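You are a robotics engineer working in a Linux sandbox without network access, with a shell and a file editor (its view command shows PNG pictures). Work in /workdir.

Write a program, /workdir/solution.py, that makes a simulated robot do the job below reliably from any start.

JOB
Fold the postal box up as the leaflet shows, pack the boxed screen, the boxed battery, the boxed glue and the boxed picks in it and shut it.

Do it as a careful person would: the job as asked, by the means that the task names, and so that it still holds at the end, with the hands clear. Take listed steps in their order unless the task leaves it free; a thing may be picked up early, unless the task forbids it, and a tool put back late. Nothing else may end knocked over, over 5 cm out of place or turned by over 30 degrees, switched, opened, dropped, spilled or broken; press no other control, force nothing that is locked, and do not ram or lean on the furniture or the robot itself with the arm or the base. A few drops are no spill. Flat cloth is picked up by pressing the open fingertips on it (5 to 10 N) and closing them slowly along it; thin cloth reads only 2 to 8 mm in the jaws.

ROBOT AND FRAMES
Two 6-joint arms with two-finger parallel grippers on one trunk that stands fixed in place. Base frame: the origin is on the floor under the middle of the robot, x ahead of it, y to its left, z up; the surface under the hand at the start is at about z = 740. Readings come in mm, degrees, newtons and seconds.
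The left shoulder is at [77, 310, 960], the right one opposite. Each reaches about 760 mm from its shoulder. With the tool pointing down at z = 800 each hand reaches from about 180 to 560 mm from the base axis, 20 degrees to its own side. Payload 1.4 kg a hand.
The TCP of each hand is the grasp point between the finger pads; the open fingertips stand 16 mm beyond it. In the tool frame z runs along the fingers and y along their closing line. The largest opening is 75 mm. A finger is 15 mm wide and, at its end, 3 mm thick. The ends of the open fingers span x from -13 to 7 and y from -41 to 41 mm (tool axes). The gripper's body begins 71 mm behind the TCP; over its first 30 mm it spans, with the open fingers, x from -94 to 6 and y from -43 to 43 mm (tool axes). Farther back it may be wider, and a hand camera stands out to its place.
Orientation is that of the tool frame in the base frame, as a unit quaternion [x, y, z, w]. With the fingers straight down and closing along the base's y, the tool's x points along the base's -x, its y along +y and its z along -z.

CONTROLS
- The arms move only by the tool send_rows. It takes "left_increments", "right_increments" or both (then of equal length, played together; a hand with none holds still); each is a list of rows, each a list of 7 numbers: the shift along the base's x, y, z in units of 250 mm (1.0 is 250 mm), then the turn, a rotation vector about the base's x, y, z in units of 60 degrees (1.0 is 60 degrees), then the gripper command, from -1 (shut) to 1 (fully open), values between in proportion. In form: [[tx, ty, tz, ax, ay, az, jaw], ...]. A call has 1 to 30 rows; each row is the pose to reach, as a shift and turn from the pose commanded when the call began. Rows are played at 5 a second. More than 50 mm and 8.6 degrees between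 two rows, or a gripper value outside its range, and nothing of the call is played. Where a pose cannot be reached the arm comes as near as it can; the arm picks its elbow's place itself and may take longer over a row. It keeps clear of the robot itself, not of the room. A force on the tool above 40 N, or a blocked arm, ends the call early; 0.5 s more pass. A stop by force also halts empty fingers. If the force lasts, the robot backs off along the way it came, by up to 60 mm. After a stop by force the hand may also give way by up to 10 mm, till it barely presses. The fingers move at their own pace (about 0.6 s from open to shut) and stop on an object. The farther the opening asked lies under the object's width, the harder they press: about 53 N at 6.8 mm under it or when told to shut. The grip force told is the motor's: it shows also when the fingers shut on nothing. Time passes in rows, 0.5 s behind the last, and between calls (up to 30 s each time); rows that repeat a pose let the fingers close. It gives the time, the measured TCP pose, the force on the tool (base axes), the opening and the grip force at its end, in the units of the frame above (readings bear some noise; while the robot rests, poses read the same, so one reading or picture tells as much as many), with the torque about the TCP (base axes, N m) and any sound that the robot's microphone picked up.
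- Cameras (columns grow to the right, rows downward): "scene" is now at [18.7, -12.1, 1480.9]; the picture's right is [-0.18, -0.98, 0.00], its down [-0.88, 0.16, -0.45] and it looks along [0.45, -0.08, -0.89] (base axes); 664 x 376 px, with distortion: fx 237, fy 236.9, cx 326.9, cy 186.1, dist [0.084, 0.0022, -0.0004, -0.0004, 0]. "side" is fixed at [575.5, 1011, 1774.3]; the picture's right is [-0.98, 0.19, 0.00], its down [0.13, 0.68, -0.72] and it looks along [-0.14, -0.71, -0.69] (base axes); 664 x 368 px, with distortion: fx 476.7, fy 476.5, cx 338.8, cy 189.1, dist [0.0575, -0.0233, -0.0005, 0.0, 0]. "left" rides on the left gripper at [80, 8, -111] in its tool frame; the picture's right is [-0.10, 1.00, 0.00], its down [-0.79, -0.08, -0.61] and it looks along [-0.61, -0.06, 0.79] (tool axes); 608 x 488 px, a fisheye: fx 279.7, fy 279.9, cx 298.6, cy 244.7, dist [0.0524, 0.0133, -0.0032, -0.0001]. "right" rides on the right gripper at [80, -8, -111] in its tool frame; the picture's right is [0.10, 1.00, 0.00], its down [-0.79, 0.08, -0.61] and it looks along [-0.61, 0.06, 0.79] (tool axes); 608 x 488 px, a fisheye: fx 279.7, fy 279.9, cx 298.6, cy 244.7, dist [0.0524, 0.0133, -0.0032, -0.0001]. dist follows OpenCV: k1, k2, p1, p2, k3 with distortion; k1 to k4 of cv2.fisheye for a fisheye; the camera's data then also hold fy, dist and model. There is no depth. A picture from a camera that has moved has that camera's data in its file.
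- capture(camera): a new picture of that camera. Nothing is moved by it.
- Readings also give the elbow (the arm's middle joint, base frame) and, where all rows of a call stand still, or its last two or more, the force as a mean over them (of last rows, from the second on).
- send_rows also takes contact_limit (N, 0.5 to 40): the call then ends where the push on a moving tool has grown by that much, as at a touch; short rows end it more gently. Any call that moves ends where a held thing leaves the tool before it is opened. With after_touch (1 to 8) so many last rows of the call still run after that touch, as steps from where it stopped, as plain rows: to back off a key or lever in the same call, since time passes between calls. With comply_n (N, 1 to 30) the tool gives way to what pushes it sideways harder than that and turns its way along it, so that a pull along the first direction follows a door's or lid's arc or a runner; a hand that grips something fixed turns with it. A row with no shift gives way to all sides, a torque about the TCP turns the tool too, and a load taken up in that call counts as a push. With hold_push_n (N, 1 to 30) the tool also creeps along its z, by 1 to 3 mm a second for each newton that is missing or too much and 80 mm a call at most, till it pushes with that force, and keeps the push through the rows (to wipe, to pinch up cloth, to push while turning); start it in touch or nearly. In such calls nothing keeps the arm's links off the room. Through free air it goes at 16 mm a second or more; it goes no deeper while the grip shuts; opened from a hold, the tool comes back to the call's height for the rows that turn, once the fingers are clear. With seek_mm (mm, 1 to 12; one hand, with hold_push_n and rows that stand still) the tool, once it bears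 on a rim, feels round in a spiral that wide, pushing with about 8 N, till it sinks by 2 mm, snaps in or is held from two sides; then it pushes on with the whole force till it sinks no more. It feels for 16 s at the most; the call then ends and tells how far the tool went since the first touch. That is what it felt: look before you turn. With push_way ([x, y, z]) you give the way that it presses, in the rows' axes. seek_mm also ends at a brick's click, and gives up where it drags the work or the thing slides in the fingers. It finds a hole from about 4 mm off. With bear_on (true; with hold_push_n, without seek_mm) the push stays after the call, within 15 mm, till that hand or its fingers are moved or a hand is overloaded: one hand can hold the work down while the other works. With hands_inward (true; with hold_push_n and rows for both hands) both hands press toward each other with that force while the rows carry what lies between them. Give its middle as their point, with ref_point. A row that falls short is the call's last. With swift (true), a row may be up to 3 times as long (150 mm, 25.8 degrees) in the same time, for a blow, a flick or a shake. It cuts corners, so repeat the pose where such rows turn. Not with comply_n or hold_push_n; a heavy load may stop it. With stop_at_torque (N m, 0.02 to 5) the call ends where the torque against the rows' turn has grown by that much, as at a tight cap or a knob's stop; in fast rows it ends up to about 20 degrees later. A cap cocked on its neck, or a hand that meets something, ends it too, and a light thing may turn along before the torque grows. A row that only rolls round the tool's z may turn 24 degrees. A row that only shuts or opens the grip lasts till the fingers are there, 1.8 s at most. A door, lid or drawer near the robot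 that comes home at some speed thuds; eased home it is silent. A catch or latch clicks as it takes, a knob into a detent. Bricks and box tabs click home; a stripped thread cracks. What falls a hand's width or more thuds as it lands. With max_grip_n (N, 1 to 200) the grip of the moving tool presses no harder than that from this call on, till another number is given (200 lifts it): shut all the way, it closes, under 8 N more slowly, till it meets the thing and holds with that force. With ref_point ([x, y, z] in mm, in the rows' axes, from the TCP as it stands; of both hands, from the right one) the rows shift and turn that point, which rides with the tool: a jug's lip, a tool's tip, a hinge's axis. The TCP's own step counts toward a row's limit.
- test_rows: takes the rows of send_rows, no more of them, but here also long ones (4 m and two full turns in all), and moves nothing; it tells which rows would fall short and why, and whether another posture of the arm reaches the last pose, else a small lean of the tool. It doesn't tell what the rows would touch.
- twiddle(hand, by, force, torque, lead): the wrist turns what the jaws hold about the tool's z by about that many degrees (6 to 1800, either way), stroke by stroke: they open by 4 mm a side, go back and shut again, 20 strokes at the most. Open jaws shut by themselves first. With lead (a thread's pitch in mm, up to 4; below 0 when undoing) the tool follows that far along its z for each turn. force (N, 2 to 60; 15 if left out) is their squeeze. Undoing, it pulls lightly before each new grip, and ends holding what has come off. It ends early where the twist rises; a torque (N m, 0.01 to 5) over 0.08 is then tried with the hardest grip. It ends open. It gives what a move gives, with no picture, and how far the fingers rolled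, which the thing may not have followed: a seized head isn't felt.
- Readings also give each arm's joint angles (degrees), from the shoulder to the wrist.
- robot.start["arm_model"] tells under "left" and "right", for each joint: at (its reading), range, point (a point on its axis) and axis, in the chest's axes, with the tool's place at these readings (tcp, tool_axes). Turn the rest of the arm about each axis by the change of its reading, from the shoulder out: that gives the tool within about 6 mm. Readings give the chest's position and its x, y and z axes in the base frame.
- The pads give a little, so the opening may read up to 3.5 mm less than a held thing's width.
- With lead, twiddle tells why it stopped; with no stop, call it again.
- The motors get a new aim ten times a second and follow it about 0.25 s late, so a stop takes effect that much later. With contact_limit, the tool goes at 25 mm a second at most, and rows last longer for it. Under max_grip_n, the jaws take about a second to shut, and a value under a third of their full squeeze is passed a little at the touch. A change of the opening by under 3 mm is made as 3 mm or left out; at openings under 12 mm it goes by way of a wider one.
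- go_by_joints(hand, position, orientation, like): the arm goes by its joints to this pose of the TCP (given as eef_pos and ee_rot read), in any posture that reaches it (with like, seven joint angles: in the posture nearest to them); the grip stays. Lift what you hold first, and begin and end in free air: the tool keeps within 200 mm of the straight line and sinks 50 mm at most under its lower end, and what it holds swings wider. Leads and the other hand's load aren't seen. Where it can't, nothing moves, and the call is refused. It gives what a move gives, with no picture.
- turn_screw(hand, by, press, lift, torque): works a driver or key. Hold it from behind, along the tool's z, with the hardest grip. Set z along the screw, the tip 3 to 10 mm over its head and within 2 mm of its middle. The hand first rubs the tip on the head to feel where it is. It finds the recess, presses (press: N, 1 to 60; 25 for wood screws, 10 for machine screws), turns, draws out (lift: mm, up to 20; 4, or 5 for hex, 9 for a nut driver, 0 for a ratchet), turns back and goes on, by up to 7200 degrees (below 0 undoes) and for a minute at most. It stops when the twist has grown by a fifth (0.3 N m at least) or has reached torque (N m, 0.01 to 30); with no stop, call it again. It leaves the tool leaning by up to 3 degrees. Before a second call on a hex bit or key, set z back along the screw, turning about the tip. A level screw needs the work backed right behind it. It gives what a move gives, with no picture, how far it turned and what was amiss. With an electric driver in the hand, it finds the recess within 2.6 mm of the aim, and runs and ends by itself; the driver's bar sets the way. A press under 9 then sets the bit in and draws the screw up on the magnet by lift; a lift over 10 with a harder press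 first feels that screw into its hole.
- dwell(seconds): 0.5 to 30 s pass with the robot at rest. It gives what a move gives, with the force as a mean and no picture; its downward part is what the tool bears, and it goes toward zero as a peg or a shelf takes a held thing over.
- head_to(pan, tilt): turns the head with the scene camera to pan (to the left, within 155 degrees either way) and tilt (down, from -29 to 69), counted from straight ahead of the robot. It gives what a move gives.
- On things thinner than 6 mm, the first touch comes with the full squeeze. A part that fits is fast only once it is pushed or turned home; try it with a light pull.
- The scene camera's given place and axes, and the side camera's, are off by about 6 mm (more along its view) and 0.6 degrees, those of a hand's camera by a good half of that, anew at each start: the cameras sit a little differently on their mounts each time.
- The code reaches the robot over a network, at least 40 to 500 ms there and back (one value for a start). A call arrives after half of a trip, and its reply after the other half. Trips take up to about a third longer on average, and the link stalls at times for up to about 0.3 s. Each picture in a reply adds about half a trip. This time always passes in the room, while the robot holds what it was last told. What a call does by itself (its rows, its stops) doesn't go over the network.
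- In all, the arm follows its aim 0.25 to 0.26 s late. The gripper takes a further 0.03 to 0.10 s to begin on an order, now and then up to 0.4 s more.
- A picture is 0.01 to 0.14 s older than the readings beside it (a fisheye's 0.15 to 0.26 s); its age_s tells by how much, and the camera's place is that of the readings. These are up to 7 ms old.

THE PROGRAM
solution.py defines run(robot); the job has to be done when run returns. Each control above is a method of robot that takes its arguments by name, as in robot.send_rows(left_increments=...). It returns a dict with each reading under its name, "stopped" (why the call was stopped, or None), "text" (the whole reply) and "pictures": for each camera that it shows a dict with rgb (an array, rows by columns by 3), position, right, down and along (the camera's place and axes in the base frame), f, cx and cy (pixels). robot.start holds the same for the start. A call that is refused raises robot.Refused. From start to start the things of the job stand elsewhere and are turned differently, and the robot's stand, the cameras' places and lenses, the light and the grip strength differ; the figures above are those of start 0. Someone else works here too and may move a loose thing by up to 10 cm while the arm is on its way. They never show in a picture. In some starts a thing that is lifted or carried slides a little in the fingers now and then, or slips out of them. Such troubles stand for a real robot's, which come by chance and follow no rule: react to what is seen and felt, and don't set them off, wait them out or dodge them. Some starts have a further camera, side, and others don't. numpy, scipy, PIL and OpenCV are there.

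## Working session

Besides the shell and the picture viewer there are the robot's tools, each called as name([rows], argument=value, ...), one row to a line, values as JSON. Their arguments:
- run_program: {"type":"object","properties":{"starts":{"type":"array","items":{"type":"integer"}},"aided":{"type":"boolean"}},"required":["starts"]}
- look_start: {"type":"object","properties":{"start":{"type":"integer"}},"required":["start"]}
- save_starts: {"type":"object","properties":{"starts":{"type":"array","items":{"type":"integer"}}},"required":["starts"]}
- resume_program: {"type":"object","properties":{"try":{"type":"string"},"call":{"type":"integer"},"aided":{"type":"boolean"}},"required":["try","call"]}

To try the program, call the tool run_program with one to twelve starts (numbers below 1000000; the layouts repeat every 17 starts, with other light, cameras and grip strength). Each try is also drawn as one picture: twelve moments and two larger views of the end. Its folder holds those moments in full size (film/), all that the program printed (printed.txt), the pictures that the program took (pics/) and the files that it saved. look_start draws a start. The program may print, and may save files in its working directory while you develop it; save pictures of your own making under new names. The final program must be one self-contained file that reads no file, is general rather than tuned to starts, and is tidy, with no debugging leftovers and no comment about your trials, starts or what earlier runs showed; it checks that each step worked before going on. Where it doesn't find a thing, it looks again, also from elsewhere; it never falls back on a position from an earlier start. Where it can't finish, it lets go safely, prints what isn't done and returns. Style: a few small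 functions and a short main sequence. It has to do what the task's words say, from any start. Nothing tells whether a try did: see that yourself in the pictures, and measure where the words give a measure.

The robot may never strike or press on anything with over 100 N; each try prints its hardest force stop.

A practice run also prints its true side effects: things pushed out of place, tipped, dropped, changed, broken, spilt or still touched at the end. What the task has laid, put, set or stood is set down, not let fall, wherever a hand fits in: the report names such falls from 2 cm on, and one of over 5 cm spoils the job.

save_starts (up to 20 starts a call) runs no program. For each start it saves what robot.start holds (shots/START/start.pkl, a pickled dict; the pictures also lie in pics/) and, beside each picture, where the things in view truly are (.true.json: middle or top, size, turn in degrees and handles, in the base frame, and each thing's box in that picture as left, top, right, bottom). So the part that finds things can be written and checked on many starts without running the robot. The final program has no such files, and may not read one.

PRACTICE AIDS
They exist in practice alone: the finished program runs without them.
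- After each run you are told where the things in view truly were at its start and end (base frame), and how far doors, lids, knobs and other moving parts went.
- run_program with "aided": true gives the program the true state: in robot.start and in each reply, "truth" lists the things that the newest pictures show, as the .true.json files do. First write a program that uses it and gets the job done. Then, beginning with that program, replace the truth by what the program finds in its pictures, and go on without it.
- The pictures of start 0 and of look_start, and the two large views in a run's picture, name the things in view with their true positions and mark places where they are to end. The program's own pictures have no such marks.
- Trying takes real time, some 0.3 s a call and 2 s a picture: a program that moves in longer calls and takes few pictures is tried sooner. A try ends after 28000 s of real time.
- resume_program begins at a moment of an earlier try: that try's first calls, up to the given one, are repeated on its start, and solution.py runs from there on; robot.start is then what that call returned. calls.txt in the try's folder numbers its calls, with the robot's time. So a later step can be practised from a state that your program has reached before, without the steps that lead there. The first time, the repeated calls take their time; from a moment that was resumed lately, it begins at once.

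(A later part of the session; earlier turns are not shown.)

```bash
cd /workdir; ls dev; cat dev/p_job.py
```

```text
PARTS
base0.py
build.py
cam0.py
d_dev.py
devbot.py
e1.py
e10.py
e11.py
e12.py
e13.py
e14.py
e15.py
e16.py
e17.py
e18.py
e19.py
e2.py
e20.py
e21.py
e3.py
e4.py
e5.py
e6.py
e7.py
e8.py
e9.py
errm.py
errm2.py
errm3.py
fit0.py
kin0.py
kp0.py
lg
lib.py
mont.py
off.py
p_arm.py
p_blank.py
p_box.py
p_job.py
p_kin.py
p_see.py
reach0.py
t1.py
t2.py
t3.py
tips0.py
vw.py


# ---------------------------------------------------------------- working on the box

Step = collections.namedtuple('Step', 'p R opening force at', defaults=(0.0, None, None))
SIDES = {'far ': 1, 'near ': -1}


def low_corner(R):
    """From the middle of the fingertips to their lowest corner."""
    return R[:, 0] * np.interp(R[2, 0], (-0.1, 0.1), (6, -5))


class Job:
    """The two arms at the box: one works on the side of its front wall, the other on the side of its lid."""

    def __init__(self, rig, spot):
        self.rig, self.box = rig, Box(spot)
        self.front, self.back = rig.arms[::self.box.side]
        self.front.end, self.back.end = -1, 1

    def way(self, arm, steps):
        """Steps in the box's frame as poses to ask for, with the give under each step's force made up for."""
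        way = []
        for s in steps:
            p, R = self.box.pose(s.p, s.R)
            if s.force is not None:
                p, R = arm.pressing(p, R, self.box.axes @ s.force, None if s.at is None else self.box.at(s.at))
            way.append((p, R, s.opening))
        return way

    def follow(self, arm, way, **options):
        stopped = self.rig.move({arm: way}, **options)
        if stopped:
            raise Halt(f'the {arm.hand} hand was stopped: {stopped}')

    def go(self, arm, *steps, **options):
        self.follow(arm, self.way(arm, steps), **options)

    def tip(self, arm):
        return self.box.local(arm.pose[0])

    def travel(self, arm, to, height=110, exact=True, **options):
        """Up from where the hand is, across and down to a step."""
        first, last = (*arm.pose, arm.opening), self.way(arm, [to])[0]
        above = [(vec(p[0], p[1], max(p[2], TABLE + height)), R, opening) for p, R, opening in (first, last)]
        self.follow(arm, [(p, arm.eased(p, R), opening) for p, R, opening in above] + [last] * exact, **options)

    def clear(self, arm):
        self.travel(arm, Step(vec(0, 280 * arm.end, 150), tool(0, 10)), exact=False)

    def hold(self, arm, u, v, force=25):
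        """Press the box's floor onto the table, leaning away from the other hand."""
        p, R = vec(u, v, CARD), tool(0, 35, -90 * arm.end)
        self.travel(arm, Step(p + 20 * Z, R))
        self.go(arm, Step(p, R), Step(p, R, 0, -Z * force), step=8, rest=1)
        arm.held = Step(p, R)

    def release(self, arm):
        self.go(arm, arm.held, arm.held._replace(p=arm.held.p + 20 * Z), step=8)
        self.clear(arm)

    def look(self, arm, v=None, across=False, **ranges):
        """Find the box anew from above, and the angles of the named creases within their ranges."""
        v = 60 * arm.end if v is None else v
        where = (vec(0, v - 20 * arm.end, 175), tool(-90 * arm.end)) if across else (vec(10, v, 175), tool(0))
        self.travel(arm, Step(*where), exact=False, rest=2)
        view, box = self.rig.look(arm), self.box
        box = register(view, box)[0]
        for name, (low, high) in ranges.items():
            box.angles[name] = measure(view, box, name, low, high)[0]
        loose = [name for name in PANELS if box.angles[name] or name in ranges]
        box, share = register(view, box, loose, (5, 3, 3))
        self.box = self.box.changed((box.origin - self.box.origin) * [1, 1, 0], Z * (box.turn - self.box.turn), box.angles)
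        report(self, view, box, share)

    def pinch_up(self, arm, pivot, out, reach, R, rolls):
        """Raise a flat panel: one finger stands at pivot, the other grips the panel's edge, and the hand rolls."""
        def step(roll, span, opening, force=None):
            T = rot(np.cross(out, Z) * roll)
            return Step(pivot + T @ (out * span / 2 - low_corner(R)), T @ R, opening, force, pivot if roll >= 0 else None)

        span = reach + 5
        landed = step(-3, span, span)
        self.travel(arm, landed._replace(p=landed.p + 20 * Z))
        for roll, grip in rolls:
            self.go(arm, landed, step(-3, span, span, -22 * Z), step=8)
            self.go(arm, step(-3, span, 0, -22 * Z), rest=5, max_grip_n=grip)
            width = arm.width
            slide = out * (span - width) / 2
            pivot = pivot + slide
            self.go(arm, *[step(a, width, width - 8, -24 * Z) for a in (0, roll / 2, roll)], step=8)
            note(self, arm, f'roll {roll} w {width:.1f}')
            self.go(arm, *[step(a, span, span, -12 * Z) for a in (roll, roll, roll / 2, 0)], step=8)
            landed = step(-3, span, span)
        self.go(arm, landed, landed._replace(p=landed.p + 20 * Z), step=8)

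    def push_over(self, arm, name, at, length, R, last):
        """Fold a panel past upright with the inner face of one open finger; at is a point of its crease."""
        out = PANELS[name][1]
        R = rot(np.cross(out, Z) * -8) @ R

        def step(a, pushing=True, off=0):
            along, up = out * cos(a) + Z * sin(a), Z * cos(a) - out * sin(a)
            p = at + (Z - up) * CARD / 2 + out * off + (along * (length - 11) if a > 90 else along * length - Z * 11)
            p[2] = max(p[2], 1.5)
            force = up * np.interp(a, (60, 100), (4.2, 5.3)) - along * np.interp(a, (45, 70), (5, 0))
            if 'side' in name:
                force = force - Z * np.interp(a, (135, 144, 160), (0, 8, 18))
            middle = p - low_corner(R) - R[:, 1] * np.sign(R[:, 1] @ out) * 37.5
            return Step(middle, R, 75, force if pushing else None, p)

        first = self.box.angles[name]
        self.travel(arm, step(first, False, 8), 70)
        self.go(arm, step(first, False), *map(step, np.r_[np.arange(first, 130, 5), np.linspace(130, last, 7)]), step=8, rest=2)
        note(self, arm, 'pushed')
        back = [step(a, False) for a in np.linspace(last, 70, 6)]
        self.go(arm, *back, back[-1]._replace(p=back[-1].p + 50 * Z), step=12)

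    def raise_side(self, which):
        arm, name, out = self.front, which + 'side', SIDES[which] * X
        R, last = tool(90, 19 + 9 * out[0], 90), 153
        self.pinch_up(arm, out * 92.3 + vec(0, -45, CARD), out, 57.7, R, ((19, 14), (33, 10)))
        self.look(arm, across=True, **{name: (0, 40)})
        for _ in range(3):
            self.clear(arm)
            self.hold(self.back, -15 - 25 * out[0], 55)
            self.push_over(arm, name, out * 101.3 - 35 * Y, 48.7, R, last)
            self.release(self.back)
            self.box.angles.update({name: 86, which + 'front ear': -22, which + 'back ear': -22})
            self.look(arm, across=True, **{name: (60, 104), which + 'front ear': (-50, 5), which + 'back ear': (-50, 5)})
            if self.box.angles[name] > 83:
                break
            last += min(88 - self.box.angles[name], 8)

    def fold_tuck(self, name, at, R, last):
        """Fold a wing or the flap of the lid, which lies on the table."""
        arm, out = self.back, PANELS[name][1]
        self.pinch_up(arm, at - 9 * out + CARD * Z, out, 50, R, ((19, 14), (33, 10)))
        self.look(arm, 240, 'wing' in name, **{name: (0, 40)})
        self.clear(arm)
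        self.hold(self.front, -30, 125)
        self.push_over(arm, name, at, 41, R, last)
        self.release(self.front)
        self.box.angles[name] = 90
        self.look(arm, 240, 'wing' in name, **{name: (60, 120)})

    def turn_ear(self, arm, side, ear):
        """Take an ear by its faces from above and turn it inward, well past its place."""
        name, wall, s = side + ear, side + 'side', SIDES[side]

        def step(a, opening, turned=None, upright=89):
            p = self.box.changed(angles={name: a, wall: upright}).on(name, (s * 125, arm.end * (PANELS[name][2] + 46), 1.5))
            return Step(p, tool(arm.end * s * ((a if turned is None else turned) - 90)), opening)

        first = self.box.angles[name]
        start = next(a for a in np.arange(max(first, -15), 120) if arm.margin(*self.box.pose(*step(a, 0)[:2])) > 3)
        turned = next(a for a in np.arange(start, 120) if arm.margin(*self.box.pose(*step(first, 0, a)[:2])) > 3)
        self.travel(arm, step(first, 60, turned, self.box.angles[wall]), 80)
        self.go(arm, step(start - 5, 14, start), step=6)
        self.go(arm, step(start - 5, 0, start), rest=2, max_grip_n=15)
        note(self, arm, 'gripped')
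        for part in ((start, 90), (90, 160)):
            self.go(arm, *[step(a, 0) for a in np.linspace(*part, 8)], step=10, rest=2)
            note(self, arm, f'turned {part[1]}')
        back = step(88, 24)
        self.go(arm, *[step(a, 0) for a in np.linspace(160, 95, 6)], back, back, back._replace(p=back.p + 50 * Z))

    def fold_ears(self, arm, other, which):
        self.clear(arm)
        self.hold(other, -15, 60 * other.end)
        for side in SIDES:
            self.turn_ear(arm, side, which)
            self.box.angles[side + which] = 85
        self.clear(arm)
        self.release(other)
        self.look(arm, **{side + which: (0, 120) for side in SIDES})

    def roll_front(self, u=-15):
        """Raise the front wall and fold its top and the inner wall over with one finger while the other backs it."""
        arm = self.front

        def step(front, over, under, force, squeeze=0):
            top = np.interp(over, (15, 60, 100, 130), (5, 35, 68, 84))
            reach = np.interp(over, (130, 150), (15, 24))
            p = self.box.changed(angles=dict(front=front, top=top, inner=over - top)).on('inner', (u, -136 - reach, -under))
            lean = np.interp(over, (100, 130, 165), (45, 30, 0))
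            R, opening = tool(0, lean, 90), 45 if over < 70 else (p[1] + 82.8) / cos(lean) + np.interp(over, (70, 130, 150), (14, 3, 0))
            return Step(p - R[:, 1] * opening / 2, R, opening - squeeze, force)

        first = self.box.angles['front']
        start = step(first, 5, 14, None)
        self.travel(arm, start._replace(p=start.p - 40 * Y), 70)
        raising = [step(a, 16, np.interp(a, (45, 70), (6, 2)), 4 * vec(0, sin(a + 16), cos(a + 16))) for a in np.linspace(first, 90, 8)]
        self.go(arm, start, *raising, step=10, rest=2)
        note(self, arm, 'raised')
        for total in ((25, 35, 45, 55, 60, 70, 80), (90, 100, 110, 120), (125, 130, 135, 140, 150)):
            down = [step(90, a, np.interp(a, (40, 90), (2, 0)),
                         vec(0, np.interp(a, (25, 50, 80, 130, 150), (7, 5, 1, 2, 3)), -np.interp(a, (25, 60, 100, 130, 150), (5, 10, 14, 12, 5)))) for a in total]
            self.go(arm, *down, step=6, rest=2, max_grip_n=20)
            note(self, arm, f'down {total[-1]}')
        self.go(arm, Step(vec(u, -68.5, 10), tool(0), 29, vec(0, 3, -4)), step=4)
        clicks = self.rig.clicks
        for grip, push in ((30, 14), (42, 20), (50, 26)):
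            self.go(arm, Step(vec(u, -76, 12), tool(0), 0, vec(0, 3, 3)), step=3, rest=6, max_grip_n=grip)
            note(self, arm, f'squeezed {grip}')
            self.go(arm, *[Step(vec(u, -77, 10), tool(0), 0, vec(0, pull, -push)) for pull in (3, -6, 10, 0)], step=4, max_grip_n=push)
            note(self, arm, 'pushed')
            if self.rig.clicks >= clicks + 2:
                break
        free = Step(vec(u, -77, 12), tool(0), 30)
        self.go(arm, free._replace(opening=0), free, free, free._replace(p=vec(u, -77, 70)), step=10)
        note(self, arm, 'opened')
        ridge = Step(vec(u, -75.5, 51), tool(0))
        self.go(arm, ridge._replace(p=ridge.p + 15 * Z), rest=4, max_grip_n=40)
        self.go(arm, ridge, ridge._replace(force=-25 * Z), step=5, rest=2)
        note(self, arm, 'ridge')
        self.go(arm, ridge, ridge._replace(p=ridge.p + 15 * Z), step=5)
        note(self, arm, 'off')

    def scoop(self, arm, panel, u, edge, crease, bends, last):
        """Slide one open finger under a raised edge and lift it until the wall at the floor stands at an angle."""
        R, inward = tool(0, 50, -90 * arm.end), -arm.end * Y
        up = R[:, 1] * np.sign(R[2, 1])

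        def step(a, gap=0.0):
            bent = self.box.changed(angles={crease: a, **bends})
            slope = a + sum(bends.values())
            p = bent.on(panel, (u, edge - 12 * arm.end, -np.interp(slope, (10, 40), (6, 0)) - gap))
            arc = unit(p - vec(u, 81.3 * arm.end, 0))
            force = np.cross(arc, X) * arm.end * -0.27 / np.linalg.norm(p[1:] - [81.3 * arm.end, 0]) * 1000
            force = force - arc * np.interp(slope, (30, 60), (1.5, 0))
            return Step(vec(p[0], p[1], max(p[2], 1.2)) + up * 30, R, 60, None if gap else force)

        start = Step(vec(u, edge + 14 * arm.end, 1.2) + up * 30, R, 60)
        self.travel(arm, start._replace(p=start.p + 15 * Z), 90)
        self.go(arm, start, start._replace(p=start.p + 26 * inward, force=1.5 * inward - Z), step=5, rest=1)
        note(self, arm, 'under')
        for part in ((-5, 20), (20, 50), (50, last)):
            self.go(arm, *map(step, np.linspace(*part, 8)), step=10, rest=2)
            note(self, arm, f'lifted {part[1]}')
        back = [step(a, 3) for a in np.linspace(last, 35, 6)]
        self.go(arm, *back, back[-1]._replace(p=back[-1].p - 50 * inward), step=15)

    def lift_front(self):
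        arm = self.front
        self.pinch_up(arm, vec(0, -121, CARD), -Y, 61.5, tool(0, 20, 0), ((30, 14), (36, 10)))
        self.look(arm, top=(0, 40))
```

```bash
cd /workdir/dev; cat p_kin.py p_arm.py
```

```text
import collections
import copy
import functools
import re

import numpy as np
import cv2
from scipy.optimize import least_squares
from scipy.spatial.transform import Rotation

# ---------------------------------------------------------------- geometry

X, Y, Z = np.eye(3)
DOWN = np.diag([-1.0, 1.0, -1.0])
HANDS = ('left', 'right')


def vec(*a):
    return np.array(a, float)


def unit(v):
    return v / np.linalg.norm(v)


def sin(a):
    return np.sin(np.radians(a))


def cos(a):
    return np.cos(np.radians(a))


def angle(y, x):
    return np.degrees(np.arctan2(y, x))


def wrap(a):
    return (a + 180) % 360 - 180


def rot(v):
    """Rotation matrix of a rotation vector in degrees."""
    return cv2.Rodrigues(np.radians(np.asarray(v, float)))[0]


def rotvec(R):
    return Rotation.from_matrix(R).as_rotvec(degrees=True)


class Chain:
    """Forward and inverse kinematics of one arm, from the robot's own arm model."""
    JOINTS = [0, 1, 3, 4, 5, 6]
    HOME = vec(0, 0, 90, 90, 90, 0)

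    def __init__(self, start, hand):
        m = start['arm_model'][hand]
        C, o = np.array(start['chest axes']).T, np.array(start['chest position'])
        self.at = np.array(m['at'])[self.JOINTS]
        self.limits = np.array(m['range'])[self.JOINTS]
        self.points = np.array(m['point'])[self.JOINTS] @ C.T + o
        self.axes = np.array([unit(C @ m['axis'][j]) for j in self.JOINTS])
        self.tcp = C @ m['tcp'] + o
        self.tool = rot(rotvec(C @ np.array(m['tool_axes']).T))
        self.tcp, self.tool, self.points, self.axes = self.forward(self.HOME)
        self.at = self.HOME

    def forward(self, q):
        R, t, points, axes = np.eye(3), np.zeros(3), [], []
        for a, c, d in zip(self.axes, self.points, q - self.at):
            points.append(R @ c + t)
            axes.append(R @ a)
            Q = rot(a * d)
            t, R = t + R @ (c - Q @ c), R @ Q
        return R @ self.tcp + t, R @ self.tool, np.array(points), np.array(axes)

    def inverse(self, p, R):
        """Joint angles of the elbow-up posture, or None out of reach."""
        base, shoulder, elbow, wrist, bend = self.points[:5]
        knot = vec(wrist[0], wrist[1], bend[2])
        w = p + R @ self.tool.T @ (knot - self.tcp) - base
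        azimuth = angle(w[1], w[0])
        R = rot(-Z * azimuth) @ R
        pitch = angle(-R[2, 2], R[0, 2])
        side = np.degrees(np.arcsin(np.clip(R[1, 2], -1, 1)))
        rest = (rot(Y * (pitch - 90)) @ rot(X * side) @ DOWN).T @ R
        link = wrist[2] - bend[2]
        r = np.hypot(w[0], w[1]) - link * cos(pitch) - (shoulder - base)[0]
        z = w[2] + link * sin(pitch) - (shoulder - base)[2]
        upper, fore = (elbow - shoulder)[2], np.hypot(*(wrist - elbow)[[0, 2]])
        c = (r * r + z * z - upper ** 2 - fore ** 2) / (2 * upper * fore)
        if abs(c) > 0.985:
            return None
        knee = np.degrees(np.arccos(c))
        lift = angle(r, z) - angle(fore * sin(knee), upper + fore * c)
        knee += angle(*(wrist - elbow)[[2, 0]])
        signs = np.sign([self.axes[0, 2], 1, 1, 1, self.axes[4, 0], -self.axes[5, 2]])
        turn = vec(azimuth, lift, knee - 90, pitch - lift - knee, side, angle(rest[1, 0], rest[0, 0]))
        return self.HOME + signs * turn


# ---------------------------------------------------------------- the arms

TIP = vec(0, 0, 16)
WRIST = vec(-44, 0, -166.3)


class Halt(Exception):
    """The job can't go on."""


class Arm:
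    """One arm. Its poses are those of the fingertips, with the arm's estimated errors taken out."""
    # joint zeros (6), give under the arm's weight (4), camera shift (3) and turn (3), base shift (3) and tilt (2)
    PRIOR = np.r_[np.zeros(6), 0.05, 0.05, 0.5, 0.5, np.zeros(11)]
    SPREAD = np.r_[[2.0] * 6, 0.02, 0.02, 0.15, 0.15, [3.0] * 3, [0.35] * 3, [6.0] * 3, 1, 1]
    STIFFNESS = vec(200, 320, 250, 15, 15, 10)

    def __init__(self, start, hand):
        self.hand, self.side = hand, 1 if hand == 'left' else -1
        self.chain = Chain(start, hand)
        self.errors = self.PRIOR.copy()
        self.opening = 75.0
        self.read(start)
        self.aim = self.motors

    def read(self, reply):
        h = self.hand
        self.motors = np.array(reply[h + '_eef_pos']), Rotation.from_quat(reply[h + '_ee_rot']).as_matrix()
        self.joints = np.array(reply[h + '_joint angles'])[Chain.JOINTS]
        self.force = np.array(reply[h + '_contact_force'])
        self.width = reply[h + '_width']

    def weight_torques(self, q):
        p, R, points, axes = self.chain.forward(q)
        wrist = p + R @ WRIST
        masses = [(1, (points[1] + points[2]) / 2, 1.4), (2, (points[2] + points[3]) / 2, 1.0),
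                  (3, (points[3] + wrist) / 2, 0.45), (4, wrist + 20 * R[:, 2], 0.4), (5, wrist + 80 * R[:, 2], 0.7)]
        lever = [sum(m * (c - points[j]) for k, c, m in masses if k >= j) for j in range(6)]
        return (np.cross(lever, -0.00981 * Z) * axes).sum(1)

    def joint_errors(self, q, errors):
        return errors[:6] + np.r_[0, errors[6:10], 0] * self.weight_torques(q)

    def mounting(self, errors):
        """How the arm's base truly stands: a turn and a shift."""
        T, base = rot([errors[19], errors[20], 0]), self.chain.points[0]
        return T, base - T @ base + errors[16:19]

    def true_pose(self, motors, q, errors=None):
        errors = self.errors if errors is None else errors
        p0, R0 = self.chain.forward(q)[:2]
        p1, R1 = self.chain.forward(q + self.joint_errors(q, errors))[:2]
        R, (T, t) = R1 @ R0.T @ motors[1], self.mounting(errors)
        return T @ (motors[0] + p1 - p0 + R @ TIP) + t, T @ R

    @property
    def pose(self):
        return self.true_pose(self.motors, self.joints)

    @property
    def goal(self):
        """The pose last asked for."""
        q = self.chain.inverse(*self.aim)
        return self.true_pose(self.aim, self.joints if q is None else q)

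    def joints_for(self, p, R):
        T, t = self.mounting(self.errors)
        q = self.chain.inverse(T.T @ (p - R @ TIP - t), T.T @ R)
        return None if q is None else q - self.joint_errors(q, self.errors)

    def margin(self, p, R):
        """Degrees that the pose leaves to the nearest joint limit; negative if out of reach."""
        q = self.joints_for(p, R)
        return -99.0 if q is None else np.minimum(q - self.chain.limits[:, 0], self.chain.limits[:, 1] - q).min()

    def eased(self, p, R):
        """The turn R, leaned away from the arm's base as little as it takes to leave the joints some room."""
        axis = unit(np.cross(p - self.chain.points[0], Z))
        return max((rot(axis * lean) @ R for lean in range(0, 50, 3)), key=lambda Q: min(self.margin(p, Q), 7))

    def motor_pose(self, p, R):
        if self.margin(p, R) < 0.3:
            raise Halt(f'the {self.hand} hand cannot reach {np.round(p)}')
        return self.chain.forward(self.joints_for(p, R))[:2]

    def pressing(self, p, R, force, at=None):
        """The pose to ask for so that the soft joints press with a force at a pose."""
        at = p if at is None else at
        q = self.chain.inverse(*self.motor_pose(p, R))
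        points, axes = self.chain.forward(q)[2:]
        give = np.degrees(1 / self.STIFFNESS) + np.r_[0, self.errors[6:10], 0]
        q = q + give * (np.cross((at - points) / 1000, force) * axes).sum(1)
        return self.true_pose(self.chain.forward(q)[:2], q)

    def rows(self, poses):
        rows, (p0, R0) = [], self.aim
        for p, R, opening in poses:
            p, R = self.motor_pose(p, R)
            rows.append([float(v) for v in np.r_[(p - p0) / 250, rotvec(R @ R0.T) / 60, np.clip(opening / 37.5 - 1, -1, 1)]])
        return rows


def blend(a, b, t):
    return a[0] + (b[0] - a[0]) * t, rot(rotvec(b[1] @ a[1].T) * t) @ a[1]


def spaced(ways, step):
    """The arms' ways in even steps that keep pace with each other."""
    tracks = {arm: [] for arm in ways}
    at = {arm: (*arm.goal, arm.opening) for arm in ways}
    for k in range(max(map(len, ways.values()))):
        to = {arm: (*way[min(k, len(way) - 1)], at[arm][2]) for arm, way in ways.items()}
        turns = {a: np.linalg.norm(rotvec(to[a][1] @ at[a][1].T)) for a in ways}
        n = max(max(np.linalg.norm(to[a][0] - at[a][0]) / step, turns[a] / min(7.5, step)) for a in ways)
        for t in np.linspace(0, 1, max(1, int(np.ceil(n))) + 1)[1:]:
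            for arm in ways:
                tracks[arm].append((*blend(at[arm], to[arm], t), at[arm][2] + (to[arm][2] - at[arm][2]) * t))
        at = to
    return tracks


class Rig:
    """Both arms and the cameras."""

    def __init__(self, robot):
        self.robot = robot
        self.left, self.right = self.arms = [Arm(robot.start, h) for h in HANDS]
        self.scene_errors, self.clicks = np.zeros(6), 0

    def take(self, reply):
        self.clicks += str(reply.get('heard')).count('click')
        for arm in self.arms:
            arm.read(reply)
        return reply

    def move(self, ways, step=35.0, rest=0, carrying=False, **options):
        """Lead each arm in ways through its list of (place, turn[, opening]); return why it stopped early, if so."""
        while True:
            goals = {arm: [arm.goal] for arm in self.arms}
            tracks = {arm: t + t[-1:] * rest for arm, t in spaced(ways, step).items()}
            total = len(tracks[next(iter(ways))])
            size = int(np.ceil(total / np.ceil(total / 30)))
            for k in range(0, total, size):
                stopped = self.play({arm: t[k:k + size] for arm, t in tracks.items()}, options)
                if stopped:
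                    break
            if not stopped or carrying or 'left the tool' not in stopped:
                return stopped
            row = min(k + int(re.search(r'\d+', stopped)[0]), total - 1)
            ways, rest = goals | {arm: t[row:] for arm, t in tracks.items()}, 0

    def play(self, tracks, options):
        rows = {arm.hand + '_increments': arm.rows(t) for arm, t in tracks.items()}
        reply = self.take(self.robot.send_rows(**rows, **options))
        short = any('out of reach' in key for key in reply)
        for arm in self.arms:
            if arm in tracks:
                arm.opening = tracks[arm][-1][2]
            if reply['stopped'] or short:
                arm.aim = arm.motors
            elif arm in tracks:
                arm.aim = arm.motor_pose(*tracks[arm][-1][:2])
        if short:
            raise Halt('an arm is in the way of the robot itself')
        return reply['stopped']

    def settle(self, arm, p, R, within=1.0, tries=3):
        """Bring the hand to a pose in free air, making up for what its joints' friction leaves."""
        self.move({arm: [(p, R)]})
        for _ in range(tries):
            miss = p - arm.pose[0]
            if np.linalg.norm(miss) < within:
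                break
            self.move({arm: [(arm.goal[0] + 0.8 * miss, R)]})

    def look(self, arm=None):
        name = arm.hand if arm else 'scene'
        return View(self.robot.capture(camera=name)['pictures'][name], self, arm)


# ---------------------------------------------------------------- the cameras

class View:
    """A picture with its camera's place."""

    def __init__(self, picture, rig, arm):
        self.data, self.rgb, self.arm = picture, picture['rgb'], arm
        self.given = np.array(picture['position']), np.array([picture[k] for k in ('right', 'down', 'along')]).T
        if arm:
            self.motors, self.joints, self.width = arm.motors, arm.joints, arm.width
        self.place, self.axes = self.camera(arm.errors if arm else rig.scene_errors)

    def camera(self, errors):
        place, axes = self.given
        if not self.arm:
            return place + errors[:3], rot(errors[3:]) @ axes
        p0, R0 = self.motors
        p, R = self.arm.true_pose(self.motors, self.joints, errors)
        return p + R @ (R0.T @ (place - p0) - TIP + errors[10:13]), R @ rot(errors[13:16]) @ R0.T @ axes

    def project(self, points, camera=None):
        place, axes = camera or (self.place, self.axes)
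        x, y, z = np.moveaxis((points - place) @ axes, -1, 0)
        c, k = self.data, self.data['dist']
        if c['model'] == 'fisheye':
            r = np.hypot(x, y) + 1e-9
            t = np.arctan2(r, z)
            s = t * np.polyval([k[3], k[2], k[1], k[0], 1], t * t) / r
            u, v = x * s, y * s
        else:
            x, y = x / z, y / z
            r2 = x * x + y * y
            s = np.polyval([k[4], k[1], k[0], 1], r2)
            u = x * s + 2 * k[2] * x * y + k[3] * (r2 + 2 * x * x)
            v = y * s + 2 * k[3] * x * y + k[2] * (r2 + 2 * y * y)
        return np.stack([c['cx'] + c['f'] * u, c['cy'] + c['fy'] * v], -1)

    def blue(self):
        """The blue channel, in which card stands out most, with the robot's dark hands blanked out."""
        rgb = self.rgb.astype(np.float32)
        blue = cv2.GaussianBlur(rgb[..., 2], (0, 0), 0.7)
        light = cv2.GaussianBlur(rgb.max(2), (0, 0), 1.5)
        dark = cv2.morphologyEx((light < 0.42 * np.percentile(light, 90)).astype(np.uint8), cv2.MORPH_OPEN, np.ones((7, 7)))
        blue[cv2.dilate(dark, np.ones((9, 9))) > 0] = np.nan
        return blue

    def sample(self, image, points):
        uv = self.project(points).astype(np.float32)
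        return cv2.remap(image, uv[..., 0], uv[..., 1], cv2.INTER_LINEAR)

    def from_above(self, x, y, z):
        """The picture laid onto the level plane z, with rows along x and columns along y."""
        return self.sample(self.rgb, np.stack(np.broadcast_arrays(x[:, None], y[None], z), -1)).astype(np.float32)
```

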